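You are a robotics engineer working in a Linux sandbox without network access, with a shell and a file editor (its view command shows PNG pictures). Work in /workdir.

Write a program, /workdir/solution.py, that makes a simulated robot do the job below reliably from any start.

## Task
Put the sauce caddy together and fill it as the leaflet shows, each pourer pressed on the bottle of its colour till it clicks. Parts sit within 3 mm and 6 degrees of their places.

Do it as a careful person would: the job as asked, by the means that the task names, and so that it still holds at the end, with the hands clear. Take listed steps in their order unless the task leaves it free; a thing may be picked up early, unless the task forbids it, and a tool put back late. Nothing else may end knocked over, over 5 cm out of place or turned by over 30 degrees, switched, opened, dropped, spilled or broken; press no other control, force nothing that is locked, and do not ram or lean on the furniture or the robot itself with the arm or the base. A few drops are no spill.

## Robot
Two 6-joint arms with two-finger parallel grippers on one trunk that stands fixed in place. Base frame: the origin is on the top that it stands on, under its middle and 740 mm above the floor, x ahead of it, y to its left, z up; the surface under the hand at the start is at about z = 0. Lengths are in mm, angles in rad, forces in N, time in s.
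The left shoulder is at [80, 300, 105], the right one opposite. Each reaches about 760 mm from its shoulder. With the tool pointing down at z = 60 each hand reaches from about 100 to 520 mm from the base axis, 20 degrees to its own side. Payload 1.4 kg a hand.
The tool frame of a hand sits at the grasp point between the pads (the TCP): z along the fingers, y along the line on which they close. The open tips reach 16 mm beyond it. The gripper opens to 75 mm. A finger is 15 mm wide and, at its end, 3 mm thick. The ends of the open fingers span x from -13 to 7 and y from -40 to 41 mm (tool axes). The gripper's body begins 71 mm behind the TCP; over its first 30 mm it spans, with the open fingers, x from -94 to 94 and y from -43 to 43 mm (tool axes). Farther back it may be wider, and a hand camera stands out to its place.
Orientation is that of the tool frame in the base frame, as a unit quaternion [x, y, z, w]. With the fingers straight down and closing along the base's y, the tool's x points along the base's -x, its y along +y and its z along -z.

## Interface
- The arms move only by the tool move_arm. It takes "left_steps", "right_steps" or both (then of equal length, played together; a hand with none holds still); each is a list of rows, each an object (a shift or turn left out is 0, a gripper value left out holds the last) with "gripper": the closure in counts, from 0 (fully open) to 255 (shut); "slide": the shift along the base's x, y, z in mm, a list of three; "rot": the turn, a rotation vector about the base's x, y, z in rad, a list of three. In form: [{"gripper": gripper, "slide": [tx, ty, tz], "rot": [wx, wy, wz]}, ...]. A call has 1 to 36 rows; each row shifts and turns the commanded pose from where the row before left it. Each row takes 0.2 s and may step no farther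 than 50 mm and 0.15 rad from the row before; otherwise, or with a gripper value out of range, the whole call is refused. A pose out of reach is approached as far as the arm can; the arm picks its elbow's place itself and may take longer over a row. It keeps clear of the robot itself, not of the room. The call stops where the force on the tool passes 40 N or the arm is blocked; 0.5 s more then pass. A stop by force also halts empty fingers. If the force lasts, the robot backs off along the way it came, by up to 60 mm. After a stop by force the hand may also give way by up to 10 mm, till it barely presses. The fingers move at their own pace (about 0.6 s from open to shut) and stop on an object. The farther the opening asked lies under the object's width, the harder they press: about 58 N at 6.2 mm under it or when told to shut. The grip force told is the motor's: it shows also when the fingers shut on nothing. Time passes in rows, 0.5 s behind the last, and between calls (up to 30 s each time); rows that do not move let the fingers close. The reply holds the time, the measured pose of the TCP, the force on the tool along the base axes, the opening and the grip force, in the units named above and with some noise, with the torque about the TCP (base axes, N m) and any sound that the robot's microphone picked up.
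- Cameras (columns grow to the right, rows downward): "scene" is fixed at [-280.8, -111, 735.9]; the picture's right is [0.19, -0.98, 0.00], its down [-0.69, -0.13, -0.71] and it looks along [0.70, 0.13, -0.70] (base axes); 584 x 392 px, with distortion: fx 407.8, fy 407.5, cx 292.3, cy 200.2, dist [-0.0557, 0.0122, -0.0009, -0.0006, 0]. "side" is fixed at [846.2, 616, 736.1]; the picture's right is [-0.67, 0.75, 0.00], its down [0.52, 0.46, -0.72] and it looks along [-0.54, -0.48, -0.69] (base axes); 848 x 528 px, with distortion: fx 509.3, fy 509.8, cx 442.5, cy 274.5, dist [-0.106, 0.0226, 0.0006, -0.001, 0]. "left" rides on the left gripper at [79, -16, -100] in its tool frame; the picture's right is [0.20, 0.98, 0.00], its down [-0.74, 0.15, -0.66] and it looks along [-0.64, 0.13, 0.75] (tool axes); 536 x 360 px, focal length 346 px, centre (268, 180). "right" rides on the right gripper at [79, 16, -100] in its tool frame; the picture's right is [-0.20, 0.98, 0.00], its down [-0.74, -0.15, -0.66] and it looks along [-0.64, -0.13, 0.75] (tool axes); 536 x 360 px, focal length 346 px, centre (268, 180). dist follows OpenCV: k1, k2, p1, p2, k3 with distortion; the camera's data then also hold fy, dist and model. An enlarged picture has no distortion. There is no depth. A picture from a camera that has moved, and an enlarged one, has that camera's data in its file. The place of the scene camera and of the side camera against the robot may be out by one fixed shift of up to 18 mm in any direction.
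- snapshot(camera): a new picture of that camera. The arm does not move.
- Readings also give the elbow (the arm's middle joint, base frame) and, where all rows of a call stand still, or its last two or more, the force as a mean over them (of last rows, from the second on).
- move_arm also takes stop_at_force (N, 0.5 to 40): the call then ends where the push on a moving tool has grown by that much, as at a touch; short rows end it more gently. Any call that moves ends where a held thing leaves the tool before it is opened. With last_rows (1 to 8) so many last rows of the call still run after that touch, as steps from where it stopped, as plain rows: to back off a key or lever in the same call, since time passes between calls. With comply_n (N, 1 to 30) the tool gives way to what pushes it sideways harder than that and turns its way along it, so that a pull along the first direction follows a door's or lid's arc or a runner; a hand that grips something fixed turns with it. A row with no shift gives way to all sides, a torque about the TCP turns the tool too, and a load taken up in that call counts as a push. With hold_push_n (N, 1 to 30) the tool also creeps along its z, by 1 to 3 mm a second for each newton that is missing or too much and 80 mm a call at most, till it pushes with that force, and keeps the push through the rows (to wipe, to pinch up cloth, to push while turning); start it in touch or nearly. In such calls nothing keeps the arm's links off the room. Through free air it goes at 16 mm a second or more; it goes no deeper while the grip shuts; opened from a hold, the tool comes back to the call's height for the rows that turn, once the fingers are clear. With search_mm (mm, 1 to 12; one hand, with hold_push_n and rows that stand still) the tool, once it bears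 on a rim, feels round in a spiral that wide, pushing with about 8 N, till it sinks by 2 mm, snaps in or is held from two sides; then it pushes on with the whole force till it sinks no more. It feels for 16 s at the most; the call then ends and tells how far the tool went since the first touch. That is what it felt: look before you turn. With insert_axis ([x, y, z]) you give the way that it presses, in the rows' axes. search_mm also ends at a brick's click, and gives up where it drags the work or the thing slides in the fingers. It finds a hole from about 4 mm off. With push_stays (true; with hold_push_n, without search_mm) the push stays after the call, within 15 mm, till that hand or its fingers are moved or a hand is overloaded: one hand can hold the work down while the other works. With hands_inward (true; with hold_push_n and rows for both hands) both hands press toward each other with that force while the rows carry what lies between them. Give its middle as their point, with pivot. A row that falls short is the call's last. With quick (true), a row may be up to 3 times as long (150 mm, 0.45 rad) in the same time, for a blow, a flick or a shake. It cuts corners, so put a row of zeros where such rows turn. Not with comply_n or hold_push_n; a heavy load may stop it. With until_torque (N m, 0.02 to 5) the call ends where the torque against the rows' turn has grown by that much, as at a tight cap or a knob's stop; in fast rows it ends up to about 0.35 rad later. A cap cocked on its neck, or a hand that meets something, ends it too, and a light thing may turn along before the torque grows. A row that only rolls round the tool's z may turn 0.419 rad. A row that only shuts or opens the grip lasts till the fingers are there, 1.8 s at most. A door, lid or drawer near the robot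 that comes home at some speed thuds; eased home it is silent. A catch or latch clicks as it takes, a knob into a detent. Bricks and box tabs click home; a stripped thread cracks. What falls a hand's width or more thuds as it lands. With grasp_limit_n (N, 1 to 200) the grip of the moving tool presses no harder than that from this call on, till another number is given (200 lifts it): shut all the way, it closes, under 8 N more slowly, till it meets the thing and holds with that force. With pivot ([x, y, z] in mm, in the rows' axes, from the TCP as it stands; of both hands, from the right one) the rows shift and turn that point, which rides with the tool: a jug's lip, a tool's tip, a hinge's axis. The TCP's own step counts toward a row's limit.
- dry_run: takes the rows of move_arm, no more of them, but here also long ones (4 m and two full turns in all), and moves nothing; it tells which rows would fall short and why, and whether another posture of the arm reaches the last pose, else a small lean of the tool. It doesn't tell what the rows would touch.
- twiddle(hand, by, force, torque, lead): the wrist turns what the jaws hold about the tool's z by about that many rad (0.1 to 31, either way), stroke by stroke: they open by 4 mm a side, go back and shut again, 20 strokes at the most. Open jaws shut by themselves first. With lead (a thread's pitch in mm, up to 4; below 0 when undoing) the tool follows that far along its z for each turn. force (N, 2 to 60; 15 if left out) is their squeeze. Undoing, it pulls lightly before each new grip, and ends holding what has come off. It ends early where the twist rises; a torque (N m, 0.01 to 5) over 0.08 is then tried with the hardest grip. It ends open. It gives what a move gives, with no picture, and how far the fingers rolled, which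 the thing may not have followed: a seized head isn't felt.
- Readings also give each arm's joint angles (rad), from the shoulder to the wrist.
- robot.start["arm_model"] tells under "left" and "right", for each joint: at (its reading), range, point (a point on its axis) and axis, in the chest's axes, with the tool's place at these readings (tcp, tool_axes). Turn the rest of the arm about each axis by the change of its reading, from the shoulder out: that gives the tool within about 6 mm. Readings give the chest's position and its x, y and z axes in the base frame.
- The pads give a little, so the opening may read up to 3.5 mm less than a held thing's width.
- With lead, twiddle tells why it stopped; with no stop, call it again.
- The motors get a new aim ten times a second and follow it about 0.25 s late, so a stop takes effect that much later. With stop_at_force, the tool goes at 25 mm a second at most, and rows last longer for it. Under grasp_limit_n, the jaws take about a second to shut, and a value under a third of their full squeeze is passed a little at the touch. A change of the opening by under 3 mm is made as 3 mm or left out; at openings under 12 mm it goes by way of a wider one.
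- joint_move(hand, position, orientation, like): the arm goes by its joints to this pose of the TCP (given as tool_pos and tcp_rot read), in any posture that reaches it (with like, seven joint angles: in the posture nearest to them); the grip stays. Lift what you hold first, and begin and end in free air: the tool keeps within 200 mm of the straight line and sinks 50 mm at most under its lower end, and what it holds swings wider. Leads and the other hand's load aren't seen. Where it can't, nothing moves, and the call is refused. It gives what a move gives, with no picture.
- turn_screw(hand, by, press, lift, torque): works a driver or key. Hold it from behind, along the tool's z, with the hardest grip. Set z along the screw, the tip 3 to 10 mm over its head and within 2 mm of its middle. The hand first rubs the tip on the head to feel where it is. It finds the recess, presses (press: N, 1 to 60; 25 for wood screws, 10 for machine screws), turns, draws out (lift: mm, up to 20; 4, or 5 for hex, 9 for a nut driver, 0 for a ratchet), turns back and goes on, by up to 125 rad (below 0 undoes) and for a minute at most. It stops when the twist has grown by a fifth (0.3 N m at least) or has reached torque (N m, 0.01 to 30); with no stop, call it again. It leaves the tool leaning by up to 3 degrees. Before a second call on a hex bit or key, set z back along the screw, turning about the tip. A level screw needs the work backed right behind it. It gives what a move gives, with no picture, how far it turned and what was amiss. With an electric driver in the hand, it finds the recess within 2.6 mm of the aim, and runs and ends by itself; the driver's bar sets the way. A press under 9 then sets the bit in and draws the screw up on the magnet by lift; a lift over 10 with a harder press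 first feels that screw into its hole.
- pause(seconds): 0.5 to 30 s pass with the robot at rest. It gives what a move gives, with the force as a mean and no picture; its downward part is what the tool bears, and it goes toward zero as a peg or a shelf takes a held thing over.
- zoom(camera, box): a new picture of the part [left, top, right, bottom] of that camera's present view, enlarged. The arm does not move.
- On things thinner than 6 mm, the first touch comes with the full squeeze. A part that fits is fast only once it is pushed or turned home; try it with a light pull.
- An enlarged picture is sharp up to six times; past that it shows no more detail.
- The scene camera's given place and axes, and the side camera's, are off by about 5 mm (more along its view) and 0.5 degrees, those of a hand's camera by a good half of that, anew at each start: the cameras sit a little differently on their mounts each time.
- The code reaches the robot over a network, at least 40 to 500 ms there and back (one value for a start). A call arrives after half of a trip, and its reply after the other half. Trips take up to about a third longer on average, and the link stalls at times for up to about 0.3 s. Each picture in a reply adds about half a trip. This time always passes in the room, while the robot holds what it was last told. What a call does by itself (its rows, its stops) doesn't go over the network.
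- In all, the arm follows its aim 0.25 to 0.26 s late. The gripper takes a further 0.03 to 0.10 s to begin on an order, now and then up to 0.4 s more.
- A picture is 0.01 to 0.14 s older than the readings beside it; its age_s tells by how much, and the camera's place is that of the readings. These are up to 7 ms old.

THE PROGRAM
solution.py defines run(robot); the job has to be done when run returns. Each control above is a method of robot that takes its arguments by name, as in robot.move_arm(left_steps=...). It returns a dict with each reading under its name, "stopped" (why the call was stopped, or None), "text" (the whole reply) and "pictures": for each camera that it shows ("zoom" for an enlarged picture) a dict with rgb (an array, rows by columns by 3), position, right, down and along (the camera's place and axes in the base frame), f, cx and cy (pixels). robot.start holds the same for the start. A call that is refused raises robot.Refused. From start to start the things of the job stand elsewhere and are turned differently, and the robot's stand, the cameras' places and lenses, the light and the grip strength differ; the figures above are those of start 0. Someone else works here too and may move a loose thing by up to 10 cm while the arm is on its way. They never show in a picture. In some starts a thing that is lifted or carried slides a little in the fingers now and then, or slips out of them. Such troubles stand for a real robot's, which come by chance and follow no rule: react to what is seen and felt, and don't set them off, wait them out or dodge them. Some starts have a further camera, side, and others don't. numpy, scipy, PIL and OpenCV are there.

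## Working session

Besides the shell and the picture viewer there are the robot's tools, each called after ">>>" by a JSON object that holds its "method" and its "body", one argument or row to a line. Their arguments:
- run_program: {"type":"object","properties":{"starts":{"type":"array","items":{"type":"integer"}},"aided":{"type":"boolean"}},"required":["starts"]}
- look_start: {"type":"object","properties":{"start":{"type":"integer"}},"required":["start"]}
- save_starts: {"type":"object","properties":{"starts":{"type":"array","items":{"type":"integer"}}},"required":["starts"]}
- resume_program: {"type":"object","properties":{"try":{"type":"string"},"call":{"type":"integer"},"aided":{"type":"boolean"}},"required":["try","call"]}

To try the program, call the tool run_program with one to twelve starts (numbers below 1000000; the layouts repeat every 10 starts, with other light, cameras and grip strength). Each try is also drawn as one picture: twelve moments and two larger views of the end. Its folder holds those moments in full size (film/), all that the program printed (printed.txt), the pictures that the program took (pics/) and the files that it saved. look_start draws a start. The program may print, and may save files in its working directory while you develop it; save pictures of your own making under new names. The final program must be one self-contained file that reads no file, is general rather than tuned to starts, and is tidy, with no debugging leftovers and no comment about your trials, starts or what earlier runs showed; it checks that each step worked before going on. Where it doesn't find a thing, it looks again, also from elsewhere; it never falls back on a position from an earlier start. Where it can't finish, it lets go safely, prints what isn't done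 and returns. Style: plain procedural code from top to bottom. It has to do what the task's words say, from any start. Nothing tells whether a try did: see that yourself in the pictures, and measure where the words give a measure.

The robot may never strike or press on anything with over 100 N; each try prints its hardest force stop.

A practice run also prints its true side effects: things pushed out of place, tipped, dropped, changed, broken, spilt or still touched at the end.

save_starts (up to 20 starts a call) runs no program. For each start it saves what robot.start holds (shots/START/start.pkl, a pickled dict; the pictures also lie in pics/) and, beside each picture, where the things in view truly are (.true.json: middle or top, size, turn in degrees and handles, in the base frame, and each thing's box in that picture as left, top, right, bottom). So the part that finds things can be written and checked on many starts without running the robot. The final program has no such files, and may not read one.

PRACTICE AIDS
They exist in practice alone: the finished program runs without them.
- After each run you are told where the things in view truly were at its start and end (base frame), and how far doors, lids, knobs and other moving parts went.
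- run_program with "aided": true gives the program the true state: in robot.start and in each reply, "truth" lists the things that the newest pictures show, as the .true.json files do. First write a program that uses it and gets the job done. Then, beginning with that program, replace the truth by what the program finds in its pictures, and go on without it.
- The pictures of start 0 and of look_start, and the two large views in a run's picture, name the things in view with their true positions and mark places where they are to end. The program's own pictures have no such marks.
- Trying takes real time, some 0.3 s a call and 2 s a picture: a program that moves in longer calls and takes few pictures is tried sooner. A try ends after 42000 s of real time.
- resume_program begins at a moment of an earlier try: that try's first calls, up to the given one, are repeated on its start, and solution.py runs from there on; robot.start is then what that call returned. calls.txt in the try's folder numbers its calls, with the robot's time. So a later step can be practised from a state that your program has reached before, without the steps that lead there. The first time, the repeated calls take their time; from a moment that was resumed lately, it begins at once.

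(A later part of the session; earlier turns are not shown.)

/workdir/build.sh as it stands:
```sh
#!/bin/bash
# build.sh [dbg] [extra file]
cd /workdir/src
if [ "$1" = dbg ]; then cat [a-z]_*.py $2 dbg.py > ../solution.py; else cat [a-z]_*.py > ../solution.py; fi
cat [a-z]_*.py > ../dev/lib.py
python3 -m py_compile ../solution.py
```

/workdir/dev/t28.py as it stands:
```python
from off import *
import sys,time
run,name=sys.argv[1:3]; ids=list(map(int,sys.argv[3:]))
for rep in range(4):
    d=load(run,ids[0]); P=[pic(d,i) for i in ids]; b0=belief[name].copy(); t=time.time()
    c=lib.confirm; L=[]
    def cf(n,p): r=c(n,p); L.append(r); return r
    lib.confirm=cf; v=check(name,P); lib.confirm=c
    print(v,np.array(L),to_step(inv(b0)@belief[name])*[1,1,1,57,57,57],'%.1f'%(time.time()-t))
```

```bash
cd /workdir && cat src/i_skills.py src/z_run.py src/dbg.py
```

```text
# ------------------------------------------------------------------ checking things

def unsettle(name, factor=1.0):
    """Allow for a thing having shifted unseen, in the ways that what it rests on leaves free."""
    carrier = rests_on[name]
    if carrier in SIDE:
        doubt(name, factor * sigmas((0.6, 0.1, 0.6), (0.1, 0.7, 0.1)), inv(belief[name]))
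    elif name in BOARDS:
        doubt(name, factor * sigmas((0.7, 0.2, 0.4), (0.5, 0.4, 0.2)))
    elif name not in rig["clicked"]:
        doubt(name, factor * on_table(1, 0 if "profile" in MODELS[name] else 0.5))


def check(name, pictures):
    """Whether a thing is about where it is believed to be; None if the pictures can't tell.

    While it fits poorly it is given ever more leeway, and the best fit is kept.
    """
    before = remember()
    best = (0.0, before)
    for level, factor in enumerate((0.2, 1.5, 5, 12)):
        recall(before)
        unsettle(name, factor)
        share = confirm(name, pictures)
        if share is None:
            return None
        if share - 0.03 * level > best[0]:
            best = (share - 0.03 * level, remember())
        if best[0] > FITS_WELL - 0.03 * level:
            break
    recall(best[1])
    return best[0] > 0


def look(hand, names, thorough=False):
    """Check things with a hand's camera, and with the others too if need be. True if none of them is amiss."""
    pictures = [take_picture(hand)]
    if thorough:
        pictures += close_ups(names) + ([] if is_parked(OTHER[hand]) else [take_picture(OTHER[hand])])
    amiss = set()
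    for name in names:
        verdict = check(name, pictures)
        if not verdict and not thorough:
            verdict = check(name, pictures + close_ups([name]))
        if verdict is not None and not verdict:
            amiss.add(name)
    rig["doubtful"] |= amiss
    return not amiss



def closer_view(hand, name):
    """A picture of a thing from near by."""
    return view_of(hand, apply(pose_of(name), MODELS[name]["skin"]), 170, 380, 30)


# ------------------------------------------------------------------ handling things

def take_hold(name, hand, grasp, squeeze):
    """Close a hand on a thing; the grasp is the tool's pose in the thing's frame."""
    carrier, width = rests_on[name], MODELS[name]["grip"]
    park(OTHER[hand])
    set_opening(hand, min(75, width + spare_on(carrier)))
    need(travel(hand, solve(hand, backed_off(name, pose_of(name) @ grasp))[0]), f"no way to the {name}")
    unsettle(name)
    need(look(hand, [other for other in (carrier, name) if other], name in BOARDS), f"the {name} is not where it was")
    slide_to(hand, backed_off(name, pose_of(name) @ grasp))
    reached = slide_to(hand, pose_of(name) @ grasp, 5, stop_at_force=12)
    if reached:
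        settle(hand, pose_of(name) @ grasp, 0.6)
        set_opening(hand, 0, grasp_limit_n=squeeze)
    say('gripped', name, 'width', arms[hand]['opening'], 'force', rig['reply'][hand + '_grasp_force'])
    if not (reached and width - 5 < arms[hand]["opening"] < width + 3):
        rig["doubtful"].add(name)
        let_go(name, hand, width)
        raise Setback(f"the fingers missed the {name}")


def let_go(name, hand, width):
    set_opening(hand, min(75, width + spare_on(rests_on[name])))
    slide_to(hand, backed_off(name, pose_of(hand)), 8)


def pick_up(name, hand, tool, grasp, height):
    """Take a thing with the tool at this pose, and lift it."""
    turn = inv(pose_of(name)) @ tool @ inv(grasp)
    take_hold(name, hand, turn @ grasp, 40 if name in BOTTLES + POTS else 200)
    off = to_step(grasp @ inv(pose_of(hand)) @ pose_of(name) @ turn) * (1, 0, 1, 0, 1, 0)
    put(name, hand, inv(grasp) @ from_step(off), sigmas((0.6, 0.5, 0.6), (0.3, 0.3, 0.4)))
    need(slide_to(hand, shift(0, 0, height) @ pose_of(hand), 6), f"the {name} did not come up")


def tool_over(name, carrier, place, height, aside=(0, 0)):
    """The pose of the tool that has the thing in it this high above a place on a carrier."""
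    return shift(*aside, height) @ pose_of(carrier) @ place @ inv(belief[name])


def height_over(name, carrier, place):
    return pose_of(name)[2, 3] - (pose_of(carrier) @ place)[2, 3]


def steady(name, carrier, place, height, tries=5, aside=(0, 0)):
    """Trim the command until the foot of a held thing is right above its place. Gives what is left, in tolerances."""
    skin, tolerance = MODELS[name]["skin"], 0.4 if name in BOARDS else 0.5 if name in POURERS else 0.7
    foot = apply(belief[name], skin[skin[:, 2] == 0])
    return settle(rests_on[name], tool_over(name, carrier, place, height, aside), tolerance, foot, tries) / tolerance


def line_up(name, carrier, place, height, aside=(0, 0), looks=4):
    """Hold a thing above its place, and correct until the cameras see it there."""
    hand, names = rests_on[name], keys_of(carrier)[::-1] + [name] + carried_by(name)
    for other in names:
        unsettle(other, 1 if other == name else 0.5)
    for attempt in range(looks):
        need(look(hand, names, carrier is not None), f"the {name} or its place is not where it was")
        if attempt and steady(name, carrier, place, height, 0, aside) < 1.5:
            return
        need(slide_to(hand, tool_over(name, carrier, place, height, aside), 5), f"the {name} met something")
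        steady(name, carrier, place, height, 5, aside)


def lead_in(name, carrier, place):
    """Carry a thing to its place and lower it till it is a few mm short of its seat."""
    hand, clear = rests_on[name], clear_height(name, carrier)
    outwards = pose_of("caddy")[:2, 1] * (0 if carrier is None or name in BOARDS else -8 if name in POTS else 8)
    need(travel(hand, solve(hand, tool_over(name, carrier, place, clear + 14, outwards))[0]), f"no way for the {name}")
    for attempt in range(8):
        play = (0.6 if name in BOARDS else 1.5) * np.sqrt(max(attempt - 1, 0))
        aside = play * np.array([np.cos(2.4 * attempt), np.sin(2.4 * attempt)])
        line_up(name, carrier, place, clear + 4, aside, 4 if name in BOARDS + POURERS else 1)
        relative('lined', name, carrier, place)
        slide_to(hand, tool_over(name, carrier, place, 4, aside), 5, stop_at_force=7)
        relative('lowered', name, carrier, place)
        need(arms[hand]["opening"] > 3, f"the {name} slipped out")
        if height_over(name, carrier, place) < 7.5:
            return
        slide_to(hand, tool_over(name, carrier, place, clear + 6), 5)
        if attempt % 3 == 0:
            closer_view(OTHER[hand], name)
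    raise Setback(f"the {name} does not go in")


def bear_down(name, carrier, place, depth, change):
    """Command a held thing this far below its seat, for a push that is expected to change by so many N.

    The tool is kept upright and yields to what pushes it sideways.
    """
    hand = rests_on[name]
    arm = arms[hand]
    moved = slide_to(hand, tool_over(name, carrier, place, -depth), 2, max(0.0, arm["push"] + change), 2)
    relative('press %.0f' % depth, name, carrier, place)
    if moved:
        trim(hand, np.array([0.3, 0.3, 0, 0.6, 0.6, 0.6]))
        arm["aim"] = shift(*np.clip(-0.3 * arm["force"][:2], -1.5, 1.5), 0) @ arm["aim"]
    return moved


def press_on(name, carrier, place):
    """Press a pourer straight onto its bottle till it clicks, and ease off again. True if it clicked."""
    hand, depth = rests_on[name], -1.0
    arm = arms[hand]
    rig.update(sounds="", pressing=hand)
    while "snap" not in rig["sounds"] and arm["push"] < 35 and depth < 40:
        step = 2 if arm["push"] < 28 else 1
        depth += step
        if not bear_down(name, carrier, place, depth, 1.5 * step * (arm["push"] > 0)):
            break
    for _ in range(8):
        if arm["push"] < 2.5:
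            break
        depth -= np.clip(arm["push"] / 2, 1.5, 4)
        bear_down(name, carrier, place, depth, -6)
    rig["pressing"] = None
    return "snap" in rig["sounds"]


def set_down(name, carrier, place):
    """Lower a held thing the last few mm onto its seat, let go, and see that it stays."""
    hand = rests_on[name]
    if carrier == "caddy" and name not in BOARDS:
        slide_to(hand, tool_over(name, carrier, place, 2.5), 3, stop_at_force=6)
        line_up(name, carrier, place, 2.5, looks=1)
    slide_to(hand, tool_over(name, carrier, place, -1.5 if name in BOARDS else -0.7), 2, stop_at_force=6)
    need(arms[hand]["opening"] > 3, f"the {name} slipped out")
    relative('seated', name, carrier, place)
    off = to_step(inv(pose_of(carrier) @ place) @ pose_of(name))
    put(name, carrier, place if name in BOARDS else place @ shift(*off[:2], 0), np.zeros(6))
    for other in keys_of(name):
        unsettle(other, 0.5 if other == "caddy" else 1)
    let_go(name, hand, arms[hand]["opening"] + 1)
    need(look(hand, keys_of(name)[::-1] + carried_by(name), carrier is not None), f"the {name} did not stay")
    relative('placed', name, carrier, place)


def nearest_turn(name, carrier, place):
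    """A place for a round thing, turned as the thing now is."""
    return place @ rot(Z, heading(inv(pose_of(carrier) @ place) @ pose_of(name)))


def fasten(name, bottle, place):
    """Click a held pourer onto its bottle; then lift the bottle a little by it and set it back in the middle of its cell."""
    hand = rests_on[name]
    if not press_on(name, bottle, place):
        slide_to(hand, tool_over(name, bottle, place, 25), 4)
        unsettle(bottle, 3)
        raise Setback(f"the {name} did not click")
    rig["clicked"].add(name)
    put(bottle, hand, belief[name] @ inv(PLACES[name][1]), sigmas((0.7, 0.7, 0.7), (0.7, 0.7, 0)))
    put(name, bottle, PLACES[name][1], sigmas(0.2, 0.2))
    set_down(bottle, "caddy", nearest_turn(bottle, *PLACES[bottle]))


def deliver(name, carrier, place):
    """Bring the thing in a hand to a place on a carrier, turned as suits the arm best."""
    hand = rests_on[name]
    costs, ways = grade_at(hand, name, carrier, pose_of(carrier) @ place, SPARE_TO_LET_GO, (), inv(belief[name])[None])
    costs = costs[:, 0] + arm_work(solve(hand, ways[:, 0, 0])[0], true_angles(hand, arms[hand])[None])[:, 0]
    need(costs.min() < np.inf, f"the {name} can't be set down as it is held")
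    place = place @ MODELS[name]["turns"][costs.argmin()]
    lead_in(name, carrier, place)
    if carrier in BOTTLES:
        fasten(name, carrier, place)
    else:
        set_down(name, carrier, place)


def transfer(name, carrier, place):
    cost, hand, take, _, grasp = best_transfer(name, carrier, place)
    need(cost < np.inf, f"the {name} is out of reach")
    say('plan', name, hand, 'cost %.1f tilt %.0f' % (cost, 180 - np.degrees(lean(grasp))), grasp[:3, 3])
    in_its_cell = name not in BOARDS and carrier == rests_on[name] == "caddy" and length(between(place, belief[name])[:3]) < 10
    pick_up(name, hand, take[0], grasp, 2.5 if in_its_cell else clear_height(name, rests_on[name]) + 10)
    if in_its_cell:
        set_down(name, carrier, nearest_turn(name, carrier, place))
    else:
        deliver(name, carrier, place)


def put_aside(name, keep_out=()):
    spot = best_stopover(name, keep_out)[1]
    need(spot is not None, f"no room for the {name}")
    transfer(name, None, spot)


def hand_points(hand, ways, opening):
    """The low points of an arm on its ways."""
    points = arm_balls(hand, solve(hand, ways)[0].reshape(-1, 6), hand_balls(hand, opening))[0].reshape(-1, 3)
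    return points[points[:, 2] < 150]


def drag(name, goal):
    """Slide the caddy or the holder over the table, after clearing its way."""
    cost, hand, grasp, others = best_drag(name, goal)
    need(cost < np.inf, f"the {name} can't be moved")
    poses, passed = swept(name, goal)
    say('plan drag', name, hand, 'cost %.1f' % cost, others, between(pose_of(name), goal) * [1, 1, 1, 57, 57, 57])
    for other in others:
        put_aside(other, np.vstack([passed, hand_points(hand, poses @ grasp, 30)]))
    take_hold(name, hand, grasp, 200)
    grip = inv(pose_of(name)) @ pose_of(hand)
    arrived = all(slide_to(hand, shift(0, 0, 1) @ pose @ grip, 8) for pose in glide(pose_of(name), goal, 7)[1:])
    put(name, None, upright(pose_of(hand) @ inv(grip)), on_table(1.5, 1.5))
    let_go(name, hand, MODELS[name]["grip"])
    need(look(hand, [name], True) and arrived, f"the {name} did not follow")


# ------------------------------------------------------------------ the job

def misplacement(name):
    """How far a part is from its place, as a share of what is allowed."""
    carrier, place = PLACES[name]
    if rests_on[name] != carrier:
        return np.inf
    if name in POURERS:
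        return 0.0 if name in rig["clicked"] else np.inf
    offs = to_step(inv(place @ MODELS[name]["turns"]) @ belief[name])
    off = offs[length(offs[:, 3:]).argmin()]
    return max(length(off[:3]) / 3, np.degrees(length(off[3:] if name in BOARDS else off[3:5])) / 6)


def put_down(name):
    """Get rid of a held thing: a board goes back into the holder, the rest onto the table."""
    if name in BOARDS:
        return deliver(name, "holder", IN_HOLDER[name])
    spots = free_spots(name, 20)
    costs = [grade_at(rests_on[name], name, None, spot, SPARE_TO_TAKE, (), inv(belief[name])[None])[0].min() for spot in spots]
    need(len(spots), f"no room for the {name}")
    return deliver(name, None, spots[np.argmin(costs)])


def advance(name):
    """Take the next step that brings a part to its place."""
    carrier, place = PLACES[name]
    for hand in SIDE:
        held = held_by(hand)
        if held:
            ready = held == name or held == carrier
            fits = ready and grade_at(hand, held, PLACES[held][0], final_pose(held), SPARE_TO_LET_GO, (), inv(belief[held])[None])[0].min() < np.inf
            return deliver(held, *PLACES[held]) if fits else put_down(held)
    need(not is_lost(name) and not is_lost(carrier), f"the {name} or its place was not found")
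    cost = best_transfer(name, carrier, place)[0]
    if cost > DETOUR:
        free_cost, hand, take, leave, _ = best_transfer(name, carrier, place, loose_things())
        if free_cost + DETOUR < cost:
            ways, opening = np.stack([take, leave]), MODELS[name]["grip"] + SPARE_TO_TAKE
            others = blockers(hand, ways, opening, [other for other in loose_things() if other != name])
            if others and free_cost + DETOUR * len(others) < cost:
                return put_aside(others[0], hand_points(hand, ways, opening))
        if name not in BOARDS:
            relay_cost, spot = best_stopover(name)
            if relay_cost + DETOUR / 2 < cost:
                return transfer(name, None, spot)
    return transfer(name, carrier, place)


def still_there(name, pictures):
    """Check a thing, and if it seems to be gone, again from near by."""
    verdict = check(name, pictures)
    if verdict or verdict is None and name not in rig["doubtful"]:
        return True
    views = close_ups([name])
    for hand in sorted(SIDE, key=lambda hand: -SIDE[hand] * pose_of(name)[1, 3]):
        views += filter(None, [closer_view(hand, name)])
        if check(name, views):
            return True
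    pictures += views
    return False


def recover():
    """Find out how things stand after a setback."""
    rig["pressing"] = None
    for hand in SIDE:
        held = held_by(hand)
        if held and arms[hand]["opening"] < 3:
            lose(held)
        tool = pose_of(hand)
        if tool[2, 3] < 170 and solve(hand, shift(0, 0, 50) @ tool)[1] > 1:
            slide_to(hand, shift(0, 0, 50) @ tool)
    for hand in SIDE:
        park(hand)
    pictures = tiles() + [take_picture(hand) for hand in SIDE]
    for name in MODELS:
        if name != "leaflet" and not is_lost(name) and (rests_on[name] is None or name in rig["doubtful"]):
            if not still_there(name, pictures) and rests_on[name] not in SIDE and name not in rig["clicked"]:
                lose(name)
    rig["doubtful"].clear()
    rig["unknown"] = [OVER_THE_TABLE]
    find_all(["caddy", "holder"] + SMALL, pictures, 3)
    rig["unknown"] = []


def keep_trying(amiss, step):
    """Repeat a step till little is amiss, and look again after each setback."""
    trouble, shaken = "it did not come right", False
    for attempt in range(12):
        try:
            if shaken:
                recover()
            shaken = False
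            if amiss() < (0.6 if attempt < 4 else 0.85):
                return
            step()
        except (Setback, rig["robot"].Refused) as setback:
            say('SETBACK', setback)
            trouble, shaken = str(setback), True
    raise Setback(trouble)


def slide_over(name, goal):
    keep_trying(lambda: length(between(pose_of(name), goal) * (1, 1, 0, 0, 0, 100)) / 20, lambda: drag(name, goal))


def fit(name):
    keep_trying(lambda: misplacement(name), lambda: advance(name))


def inspect():
    """Look at the filled caddy from several sides. Gives the parts that are not well in their places."""
    for hand in SIDE:
        park(hand)
    pictures = close_ups(["caddy", *PLACES])
    points = np.vstack([apply(pose_of(name), MODELS[name]["skin"][::3]) for name in PLACES])
    for hand in ("right", "right", "left", "left"):
        pictures += filter(None, [view_of(hand, points, 200, 380, 30, pictures)])
    for name in ["caddy", *PLACES]:
        unsettle(name, 0.5)
        check(name, pictures)
    return [name for name in PLACES if misplacement(name) > 0.8]


def assemble():
    survey()
    holder_home = pose_of("holder")
    holder_pose = choose_holder_pose()
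    slide_over("caddy", choose_caddy_pose(holder_pose))
    slide_over("holder", holder_pose)
    for name in PLACES:
        fit(name)
        if name in POURERS:
            fit(PLACES[name][0])
        if name == BOARDS[-1] and far_from(pose_of("holder"), holder_home):
            slide_over("holder", holder_home)
    for _ in range(3):
        astray = inspect()
        say('INSPECT', astray, [round(3 * misplacement(name), 1) for name in PLACES])
        if not astray:
            break
        for name in astray:
            fit(name)


def withdraw(hand):
    """Set down what a hand may still hold, and park it."""
    held = held_by(hand)
    if held:
        with suppress(Setback, rig["robot"].Refused):
            put_down(held)
    if held_by(hand):
        slide_to(hand, shift(0, 0, -pose_of(held)[2, 3] - 10) @ pose_of(hand), 5, stop_at_force=6)
        put(held, None, pose_of(held), on_table(5))
        let_go(held, hand, arms[hand]["opening"])
    with suppress(Setback):
        park(hand)


def run(robot):
    begin(robot)
    try:
        assemble()
    except (Setback, robot.Refused) as trouble:
        print("Gave up:", trouble)
    for hand in sorted(SIDE, key=lambda hand: not held_by(hand)):
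        withdraw(hand)
    left = [name for name in PLACES if misplacement(name) > 1]
    print("Not done: " + ", ".join(left) if left else "The caddy is put together and filled.")


# ---- DEBUG HOOKS
import pickle, time, traceback, sys, os
cv2.setNumThreads(1)
np.set_printoptions(precision=1, suppress=True, linewidth=200)
_log = open('dbg.txt', 'w', buffering=1); _pics = []; _truth = {'now': [], 'all': {}}; _gap = {}
_T = {'red bottle': 'soy bottle', 'blue bottle': 'vinegar bottle', 'yellow bottle': 'oil bottle', 'holder': 'divider holder', 'first divider': 'divider', 'second divider': 'divider'}
def say(*a): print('%4.0f' % rig.get('reply', {}).get('time', 0), *a, file=_log)
def _mid(name, P): return apply(P, np.array([[0, 0, {'leaflet': 133, 'holder': 8.5, 'pepper shaker': 39}.get(name, MODELS[name].get('skin', np.zeros((1, 3)))[:, 2].max() / 2 + (0.75 if 'bottle' in name else 0))]]))[0]
def true_pose(name):
    c = [t for t in _truth['now'] if t['name'] == _T.get(name, name)]
    if not c or is_lost(name): return None
    P = pose_of(name); mid = _mid(name, P)
    t = min(c, key=lambda t: length(np.array(t['centre']) - mid))
    if 'divider' in name and len(c) == 1 and length(mid - t['centre']) > 35: return None
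    return t, mid - t['centre'], (np.degrees(heading(P)) - t['yaw'] + 180) % 360 - 180
def relative(tag, name, carrier, place):
    ideal = _mid(name, pose_of(carrier) @ place); hand = rests_on[name] if rests_on[name] in SIDE else None
    b = _mid(name, pose_of(name)) - ideal; r, c = true_pose(name), true_pose(carrier or 'caddy')
    say(tag, name, 'bel', b, 'lean %.1f' % np.degrees(lean(pose_of(name))), *(['true', b - r[1] + c[1], 'tilt', r[0]['tilt'], c[0]['tilt']] if r and c else []),
        *(['F', arms[hand]['force']] if hand else []), *(['bot', c[1] - true_pose('caddy')[1]] if 'pourer' in name and carrier and c and true_pose('caddy') else []))
def report(names=None):
    for n in names or rests_on:
        r = true_pose(n)
        if r: say('   truth', n, 'err', r[1], '' if 'profile' in MODELS[n] else 'yaw %.1f' % r[2], 'tilt', r[0]['tilt'])
def score():
    o = []; c = true_pose('caddy')
    if not c: return
    C = shift(*c[0]['centre'][:2], 0) @ rot(Z, heading(pose_of('caddy')) - np.radians(c[2]))
    for n in PLACES:
        r = true_pose(n)
        if r: o.append('%s %.1f' % (n[:3], length(_mid(n, C @ inv(pose_of('caddy')) @ final_pose(n)) - r[0]['centre'])) + ('/%d' % r[0]['tilt'] if r[0]['tilt'] else ''))
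    say('SCORE', ' '.join(o))
_take = take_picture
def take_picture(camera, point=None, radius=None):
    p = _take(camera, point, radius)
    if p:
        p['id'] = len(_pics); _pics.append(0)
        pickle.dump(dict(p, rgb=cv2.imencode('.jpg', p['rgb'][:, :, ::-1], [1, 97, cv2.IMWRITE_JPEG_SAMPLING_FACTOR, 0x111111])[1], state=(belief, covariance.astype('f4'), rests_on), clicked=rig['clicked'], call=_calls[0], truth=_truth['now']), open('p%03d.pkl' % p['id'], 'wb'))
    return p
_calls = [0]
_fit = fit_outline; _last = {}
def fit_outline(name, picture, points, directions, spread):
    r = _fit(name, picture, points, directions, spread); e = seen_from(picture, name)
    miss = to_step(inv(e) @ r[0]); W = r[1] @ np.linalg.inv(np.eye(6) + spread @ r[1]); step = spread @ W @ miss
    _last.update(s=r[2], d=miss @ W @ miss, n=len(points), step=step * [1, 1, 1, 57.3, 57.3, 57.3], sig=np.sqrt(np.diag(spread))[:3], px=project(picture, apply(e @ from_step(step), points)), px0=project(picture, apply(e, points)))
    return r
_obs = observe; _marks = open('marks.pkl', 'wb')
def observe(name, picture):
    r = _obs(name, picture)
    if r is not None:
        say('  obs', picture['id'], picture['camera'], name, 'OK' if r > FITS else 'NO', 'sup %.2f d2 %.0f n %d' % (_last['s'], _last['d'], _last['n']), 'step', _last['step'], 'sig', _last['sig'])
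        pickle.dump((picture['id'], name, r > FITS, _last['px'].astype('f4'), _last['px0'].astype('f2')), _marks); _marks.flush()
    return r
_note = note
def note(reply):
    _note(reply)
    if _gap.get('on'):
        for n in rests_on:
            r = n != 'leaflet' and true_pose(n)
            if r:
                if n in _gap and length(r[1] - _gap[n]) > 5: say('JUMP', n, _gap[n] - r[1], 'on', rests_on[n], 'at', r[0]['centre'], 'tilt', r[0]['tilt'])
                _gap[n] = r[1]
    if reply.get('stopped'): say('STOPPED', reply['stopped'].replace('the force on the tool changed by as much as was asked; the commanded pose now lies on the row\'s line, as far along as the tool got','touch'))
    for k in reply:
        if 'sound' in k or 'reach' in k or 'heard' in k: say('KEY', k, reply[k])
def _wrap(n):
    f = globals()[n]
    def g(*a, **k):
        t = time.process_time(); say('>', n, *[x for x in a if isinstance(x, str)]); r = f(*a, **k)
        say('<', n, r if isinstance(r, (bool, float, str, np.floating)) or r is None else '', 'cpu %.1f' % (time.process_time() - t))
        if n in ('search', 'drag') : report([x for x in a if isinstance(x, str) and x in rests_on][:2])
        if n == 'survey': pickle.dump((belief, covariance, rests_on, arms), open('survey.pkl', 'wb')); say('CALLS', _calls[0]); _gap['on'] = True
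        return r
    globals()[n] = g
for _n in 'find_leaflet search calibrate survey travel view_of pick_up set_down lead_in drag put_aside put_down press_on still_there lose choose_caddy_pose choose_holder_pose recover inspect'.split():
    if _n in globals(): _wrap(_n)
class _Robot:
    def __init__(s, r): s.r = r; s.start = r.start; s.Refused = r.Refused
    def __getattr__(s, n):
        def f(**k):
            reply = getattr(s.r, n)(**k); _calls[0] += 1
            if 'truth' in reply: _truth['now'] = reply['truth']
            return reply
        return f
_run = run
def run(robot):
    _truth['now'] = robot.start.get('truth', []); robot = _Robot(robot)
    pickle.dump({k: v for k, v in robot.start.items()}, open('start.pkl', 'wb'))
    try: _run(robot)
    except Exception: say(traceback.format_exc()); print(traceback.format_exc()[-90:])
    if _truth['now']: robot.snapshot(camera='scene'); score()
    report(); say('cpu %.0f' % time.process_time())
    for h in SIDE: say(h, *['%s %s' % (e, np.degrees(belief[h, e]).round(2).tolist()) for e in JOINT_ERRORS], 'eye', to_step(belief[h, 'eye']) * [1, 1, 1, 57, 57, 57])
    for k in ('stand', 'scene', 'side'): say(k, to_step(belief[k]) * [1, 1, 1, 57, 57, 57])
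    pickle.dump((belief, covariance, rests_on, rig['eyes']), open('end.pkl', 'wb'))
```

```bash
cd /workdir && ./build.sh dbg && cd dev && timeout 300 python3 t28.py 015_start38 "handle board" 78 79 80; df -h /workdir | tail -1; du -sh /workdir/runs
```

```text
True [0.   0.65 0.8 ] [ 7.3  -0.6  -1.96 -0.11  0.17 -0.31] 0.5
True [0.   0.65 0.8 ] [ 7.3  -0.61 -1.95 -0.11  0.17 -0.31] 0.5
True [0.   0.65 0.8 ] [ 7.3  -0.6  -1.97 -0.12  0.17 -0.31] 0.6
True [0.   0.54 0.8 ] [ 7.3  -0.6  -1.97 -0.12  0.18 -0.31] 0.5
/dev/vda        252G  5.0G   77G   7% /
3.5G	/workdir/runs
```

>>> {"method": "run_program", "body": {
  "starts": [38,42,51,45,47,49,56],
  "aided": true
}}

```text
start 38: the program ran to its end; ended at 937 s after 595 calls; force stops 0; side effects: none; picture: runs/017_start38/film.png
truly, at the start (base frame, mm): caddy middle [293.0, 331.0, 23.0], turned -14.0 degrees; divider middle [566.0, 444.0, 25.0], turned -139.0 degrees; divider middle [605.0, 399.0, 25.0], turned -139.0 degrees; handle board middle [645.0, 354.0, 80.0], turned -139.0 degrees; soy bottle middle [185.0, -228.0, 52.0], turned 48.0 degrees; vinegar bottle middle [400.0, -38.0, 52.0], turned -152.0 degrees; oil bottle middle [390.0, 84.0, 52.0], turned -141.0 degrees; chilli pot middle [241.0, 0.0, 39.0], turned 52.0 degrees; pepper shaker middle [446.0, 29.0, 39.0], turned 134.0 degrees; toothpick pot middle [470.0, 131.0, 35.0], turned -105.0 degrees; red pourer middle [170.0, 98.0, 15.0], turned -116.0 degrees; blue pourer middle [345.0, -130.0, 15.0], turned 115.0 degrees; yellow pourer middle [268.0, 137.0, 15.0], turned 103.0 degrees; divider holder middle [605.0, 399.0, 9.0], turned -139.0 degrees; leaflet middle [584.0, -125.0, 133.0], turned -136.0 degrees
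truly, at the end (base frame, mm): caddy middle [293.0, 332.0, 23.0], turned -15.0 degrees; divider middle [265.0, 340.0, 26.0], turned -105.0 degrees; divider middle [322.0, 325.0, 26.0], turned -105.0 degrees; handle board middle [294.0, 333.0, 81.0], turned 165.0 degrees; soy bottle middle [244.0, 376.0, 58.0], turned 73.0 degrees; vinegar bottle middle [301.0, 360.0, 58.0], turned 94.0 degrees; oil bottle middle [358.0, 347.0, 58.0], turned -85.0 degrees; chilli pot middle [228.0, 319.0, 45.0], turned 110.0 degrees; pepper shaker middle [286.0, 304.0, 45.0], turned -160.0 degrees; toothpick pot middle [342.0, 289.0, 41.0], turned -139.0 degrees; red pourer middle [244.0, 376.0, 112.0], turned -31.0 degrees; blue pourer middle [301.0, 360.0, 112.0], turned -119.0 degrees; yellow pourer middle [358.0, 347.0, 112.0], turned 149.0 degrees
The caddy is put together and filled.

start 42: the program ran to its end; ended at 1344 s after 975 calls; force stops 0; side effects: none; picture: runs/017_start42/film.png
truly, at the start (base frame, mm): caddy middle [334.0, 119.0, 23.0], turned 121.0 degrees; divider middle [508.0, 488.0, 25.0], turned -153.0 degrees; divider middle [535.0, 435.0, 25.0], turned -153.0 degrees; handle board middle [562.0, 381.0, 80.0], turned -153.0 degrees; soy bottle middle [436.0, 13.0, 52.0], turned 124.0 degrees; vinegar bottle middle [53.0, -70.0, 52.0], turned -40.0 degrees; oil bottle middle [455.0, 277.0, 52.0], turned 172.0 degrees; chilli pot middle [246.0, 28.0, 39.0], turned 139.0 degrees; pepper shaker middle [178.0, -92.0, 39.0], turned 116.0 degrees; toothpick pot middle [255.0, 328.0, 35.0], turned 64.0 degrees; red pourer middle [158.0, -10.0, 15.0], turned -81.0 degrees; blue pourer middle [348.0, 323.0, 15.0], turned 151.0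 degrees; yellow pourer middle [351.0, -93.0, 15.0], turned 53.0 degrees; leaflet middle [567.0, -70.0, 133.0], turned -137.0 degrees; divider holder middle [535.0, 435.0, 9.0], turned -153.0 degrees
truly, at the end (base frame, mm): caddy middle [335.0, 119.0, 23.0], turned 121.0 degrees; divider middle [350.0, 94.0, 26.0], turned -149.0 degrees; divider middle [319.0, 144.0, 26.0], turned -149.0 degrees; handle board middle [334.0, 120.0, 81.0], turned 121.0 degrees; soy bottle middle [341.0, 53.0, 58.0], turned 126.0 degrees; vinegar bottle middle [308.0, 104.0, 58.0], turned -168.0 degrees; oil bottle middle [279.0, 154.0, 58.0], turned 133.0 degrees; chilli pot middle [390.0, 84.0, 45.0], turned -179.0 degrees; pepper shaker middle [360.0, 134.0, 45.0], turned 130.0 degrees; toothpick pot middle [329.0, 184.0, 41.0], turned 56.0 degrees; red pourer middle [341.0, 53.0, 112.0], turned -30.0 degrees; blue pourer middle [308.0, 104.0, 112.0], turned 92.0 degrees; yellow pourer middle [279.0, 154.0, 112.0], turned 87.0 degrees
The caddy is put together and filled.

start 51: the program ran to its end; ended at 962 s after 792 calls; force stops 0; side effects: none; picture: runs/017_start51/film.png
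truly, at the start (base frame, mm): caddy middle [453.0, -60.0, 23.0], turned 30.0 degrees; divider middle [747.0, -49.0, 25.0], turned 166.0 degrees; divider middle [732.0, -108.0, 25.0], turned 166.0 degrees; handle board middle [717.0, -166.0, 80.0], turned 166.0 degrees; soy bottle middle [89.0, -8.0, 52.0], turned -177.0 degrees; vinegar bottle middle [249.0, 49.0, 52.0], turned -118.0 degrees; oil bottle middle [201.0, -106.0, 52.0], turned -159.0 degrees; chilli pot middle [273.0, -204.0, 39.0], turned -128.0 degrees; pepper shaker middle [365.0, 96.0, 39.0], turned 12.0 degrees; toothpick pot middle [71.0, -101.0, 35.0], turned -26.0 degrees; red pourer middle [272.0, 159.0, 15.0], turned 152.0 degrees; blue pourer middle [544.0, 77.0, 15.0], turned 118.0 degrees; yellow pourer middle [272.0, -36.0, 15.0], turned 123.0 degrees; leaflet middle [514.0, -360.0, 133.0], turned -178.0 degrees; divider holder middle [732.0, -108.0, 9.0], turned 166.0 degrees
truly, at the end (base frame, mm): caddy middle [375.0, -105.0, 23.0], turned 28.0 degrees; divider middle [348.0, -118.0, 26.0], turned -62.0 degrees; divider middle [400.0, -91.0, 26.0], turned -62.0 degrees; handle board middle [375.0, -104.0, 81.0], turned -152.0 degrees; soy bottle middle [309.0, -106.0, 58.0], turned -50.0 degrees; vinegar bottle middle [361.0, -79.0, 58.0], turned -100.0 degrees; oil bottle middle [412.0, -50.0, 58.0], turned -161.0 degrees; chilli pot middle [336.0, -158.0, 45.0], turned -170.0 degrees; pepper shaker middle [388.0, -131.0, 45.0], turned 141.0 degrees; toothpick pot middle [440.0, -103.0, 41.0], turned -98.0 degrees; red pourer middle [309.0, -106.0, 112.0], turned 80.0 degrees; blue pourer middle [361.0, -79.0, 112.0], turned 86.0 degrees; yellow pourer middle [412.0, -50.0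, 112.0], turned 102.0 degrees
The caddy is put together and filled.

start 45: the program ran to its end; ended at 131 s after 72 calls; force stops 0; side effects: none; picture: runs/017_start45/film.png
truly, at the start (base frame, mm): caddy middle [428.0, 27.0, 23.0], turned -177.0 degrees; divider middle [640.0, 167.0, 25.0], turned -158.0 degrees; divider middle [662.0, 112.0, 25.0], turned -158.0 degrees; handle board middle [685.0, 56.0, 80.0], turned -158.0 degrees; soy bottle middle [289.0, -153.0, 52.0], turned -91.0 degrees; vinegar bottle middle [190.0, -256.0, 52.0], turned 95.0 degrees; oil bottle middle [201.0, -113.0, 52.0], turned 130.0 degrees; chilli pot middle [235.0, 41.0, 39.0], turned -162.0 degrees; pepper shaker middle [88.0, 87.0, 39.0], turned -136.0 degrees; toothpick pot middle [283.0, -57.0, 35.0], turned -60.0 degrees; red pourer middle [316.0, 301.0, 15.0], turned 126.0 degrees; blue pourer middle [410.0, 210.0, 15.0], turned -11.0 degrees; yellow pourer middle [204.0, -50.0, 15.0], turned 98.0 degrees; leaflet middle [567.0, -286.0, 133.0], turned -172.0 degrees; divider holder middle [662.0, 112.0, 9.0], turned -158.0 degrees
truly, at the end (base frame, mm): caddy middle [428.0, 27.0, 23.0], turned -177.0 degrees; divider middle [640.0, 167.0, 25.0], turned -158.0 degrees; divider middle [662.0, 112.0, 25.0], turned -158.0 degrees; handle board middle [685.0, 56.0, 80.0], turned -158.0 degrees; soy bottle middle [289.0, -153.0, 52.0], turned -91.0 degrees; vinegar bottle middle [190.0, -256.0, 52.0], turned 95.0 degrees; oil bottle middle [201.0, -113.0, 52.0], turned 130.0 degrees; chilli pot middle [235.0, 41.0, 39.0], turned -162.0 degrees; pepper shaker middle [88.0, 87.0, 39.0], turned -136.0 degrees; toothpick pot middle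 [283.0, -57.0, 35.0], turned -60.0 degrees; red pourer middle [316.0, 301.0, 15.0], turned 126.0 degrees; blue pourer middle [410.0, 210.0, 15.0], turned -11.0 degrees; yellow pourer middle [204.0, -50.0, 15.0], turned 98.0 degrees
Gave up: the right arm found no way back
Not done: first divider, second divider, handle board, red bottle, blue bottle, yellow bottle, red pourer, blue pourer, yellow pourer, chilli pot, pepper shaker, toothpick pot

start 47: the program ran to its end; ended at 1117 s after 1078 calls; force stops 0; side effects: none; picture: runs/017_start47/film.png
truly, at the start (base frame, mm): caddy middle [401.0, -17.0, 23.0], turned 173.0 degrees; divider middle [725.0, 81.0, 25.0], turned 173.0 degrees; divider middle [717.0, 22.0, 25.0], turned 173.0 degrees; handle board middle [710.0, -38.0, 80.0], turned 173.0 degrees; soy bottle middle [575.0, -59.0, 52.0], turned -152.0 degrees; vinegar bottle middle [-64.0, -125.0, 52.0], turned -42.0 degrees; oil bottle middle [348.0, 111.0, 52.0], turned 15.0 degrees; chilli pot middle [181.0, -169.0, 39.0], turned -90.0 degrees; pepper shaker middle [117.0, -83.0, 39.0], turned -52.0 degrees; toothpick pot middle [204.0, 13.0, 35.0], turned -160.0 degrees; red pourer middle [53.0, 99.0, 15.0], turned 154.0 degrees; blue pourer middle [371.0, -143.0, 15.0], turned -154.0 degrees; yellow pourer middle [357.0, 223.0, 15.0], turned -7.0 degrees; leaflet middle [428.0, -353.0, 133.0], turned 178.0 degrees; divider holder middle [717.0, 22.0, 9.0], turned 173.0 degrees; steamer lid middle [900.0, -353.0, 89.0], turned 174.0 degrees
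truly, at the end (base frame, mm): caddy middle [398.0, -20.0, 23.0], turned 174.0 degrees; divider middle [427.0, -23.0, 26.0], turned 84.0 degrees; divider middle [368.0, -17.0, 26.0], turned 84.0 degrees; handle board middle [398.0, -20.0, 81.0], turned 174.0 degrees; soy bottle middle [452.0, -56.0, 58.0], turned -88.0 degrees; vinegar bottle middle [395.0, -49.0, 58.0], turned -129.0 degrees; oil bottle middle [335.0, -42.0, 58.0], turned -13.0 degrees; chilli pot middle [458.0, 3.0, 45.0], turned -57.0 degrees; pepper shaker middle [401.0, 10.0, 45.0], turned -27.0 degrees; toothpick pot middle [343.0, 16.0, 41.0], turned -177.0 degrees; red pourer middle [452.0, -56.0, 112.0], turned 78.0 degrees; blue pourer middle [395.0, -49.0, 112.0], turned -161.0 degrees; yellow pourer middle [335.0, -42.0, 112.0], turned -64.0 degrees; leaflet middle [428.0, -353.0, 133.0], turned 178.0 degrees
The caddy is put together and filled.

start 49: the program ran to its end; ended at 1325 s after 1099 calls; force stops 0; side effects: none; picture: runs/017_start49/film.png
truly, at the start (base frame, mm): caddy middle [360.0, 129.0, 23.0], turned -56.0 degrees; divider middle [573.0, -75.0, 25.0], turned 172.0 degrees; divider middle [564.0, -134.0, 25.0], turned 172.0 degrees; handle board middle [556.0, -194.0, 80.0], turned 172.0 degrees; soy bottle middle [247.0, -195.0, 52.0], turned -156.0 degrees; vinegar bottle middle [65.0, -136.0, 52.0], turned -40.0 degrees; oil bottle middle [261.0, -118.0, 52.0], turned 24.0 degrees; chilli pot middle [-17.0, -217.0, 39.0], turned -143.0 degrees; pepper shaker middle [161.0, -56.0, 39.0], turned -10.0 degrees; toothpick pot middle [359.0, -107.0, 35.0], turned 80.0 degrees; red pourer middle [190.0, 109.0, 15.0], turned 178.0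 degrees; blue pourer middle [143.0, 215.0, 15.0], turned -14.0 degrees; yellow pourer middle [294.0, -56.0, 15.0], turned 6.0 degrees; leaflet middle [352.0, -403.0, 133.0], turned 177.0 degrees; divider holder middle [564.0, -134.0, 9.0], turned 172.0 degrees
truly, at the end (base frame, mm): caddy middle [336.0, 65.0, 23.0], turned 9.0 degrees; divider middle [306.0, 61.0, 26.0], turned -81.0 degrees; divider middle [364.0, 70.0, 26.0], turned -81.0 degrees; handle board middle [336.0, 66.0, 81.0], turned -172.0 degrees; soy bottle middle [273.0, 86.0, 58.0], turned -128.0 degrees; vinegar bottle middle [330.0, 95.0, 58.0], turned 17.0 degrees; oil bottle middle [388.0, 103.0, 58.0], turned 51.0 degrees; chilli pot middle [281.0, 29.0, 45.0], turned 152.0 degrees; pepper shaker middle [340.0, 37.0, 45.0], turned 9.0 degrees; toothpick pot middle [398.0, 45.0, 41.0], turned 88.0 degrees; red pourer middle [273.0, 86.0, 112.0], turned 166.0 degrees; blue pourer middle [330.0, 95.0, 112.0], turned 34.0 degrees; yellow pourer middle [388.0, 103.0, 112.0], turned -127.0 degrees; leaflet middle [352.0, -403.0, 133.0], turned 177.0 degrees
The caddy is put together and filled.

start 56: the program ran to its end; ended at 1056 s after 1004 calls; force stops 0; side effects: none; picture: runs/017_start56/film.png
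truly, at the start (base frame, mm): caddy middle [455.0, 135.0, 23.0], turned 41.0 degrees; divider middle [491.0, 481.0, 25.0], turned -146.0 degrees; divider middle [525.0, 431.0, 25.0], turned -146.0 degrees; handle board middle [558.0, 381.0, 80.0], turned -146.0 degrees; soy bottle middle [146.0, 165.0, 52.0], turned -23.0 degrees; vinegar bottle middle [348.0, -230.0, 52.0], turned 59.0 degrees; oil bottle middle [172.0, -4.0, 52.0], turned 85.0 degrees; chilli pot middle [211.0, 58.0, 39.0], turned 53.0 degrees; pepper shaker middle [380.0, 323.0, 39.0], turned 126.0 degrees; toothpick pot middle [455.0, -185.0, 35.0], turned 93.0 degrees; red pourer middle [66.0, 147.0, 15.0], turned -40.0 degrees; blue pourer middle [345.0, 28.0, 15.0], turned -77.0 degrees; yellow pourer middle [420.0, -123.0, 15.0], turned 139.0 degrees; divider holder middle [525.0, 431.0, 9.0], turned -146.0 degrees; leaflet middle [689.0, -2.0, 133.0], turned -143.0 degrees
truly, at the end (base frame, mm): caddy middle [363.0, 173.0, 23.0], turned 100.0 degrees; divider middle [368.0, 143.0, 26.0], turned -170.0 degrees; divider middle [358.0, 202.0, 26.0], turned -170.0 degrees; handle board middle [363.0, 172.0, 81.0], turned 100.0 degrees; soy bottle middle [344.0, 109.0, 58.0], turned -44.0 degrees; vinegar bottle middle [336.0, 168.0, 58.0], turned 108.0 degrees; oil bottle middle [325.0, 225.0, 58.0], turned 154.0 degrees; chilli pot middle [402.0, 120.0, 45.0], turned 83.0 degrees; pepper shaker middle [393.0, 177.0, 45.0], turned 106.0 degrees; toothpick pot middle [383.0, 235.0, 41.0], turned -157.0 degrees; red pourer middle [344.0, 109.0, 112.0], turned -3.0 degrees; blue pourer middle [336.0, 168.0, 112.0], turned -77.0 degrees; yellow pourer middle [325.0, 225.0, 112.0], turned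 147.0 degrees
The caddy is put together and filled.
```

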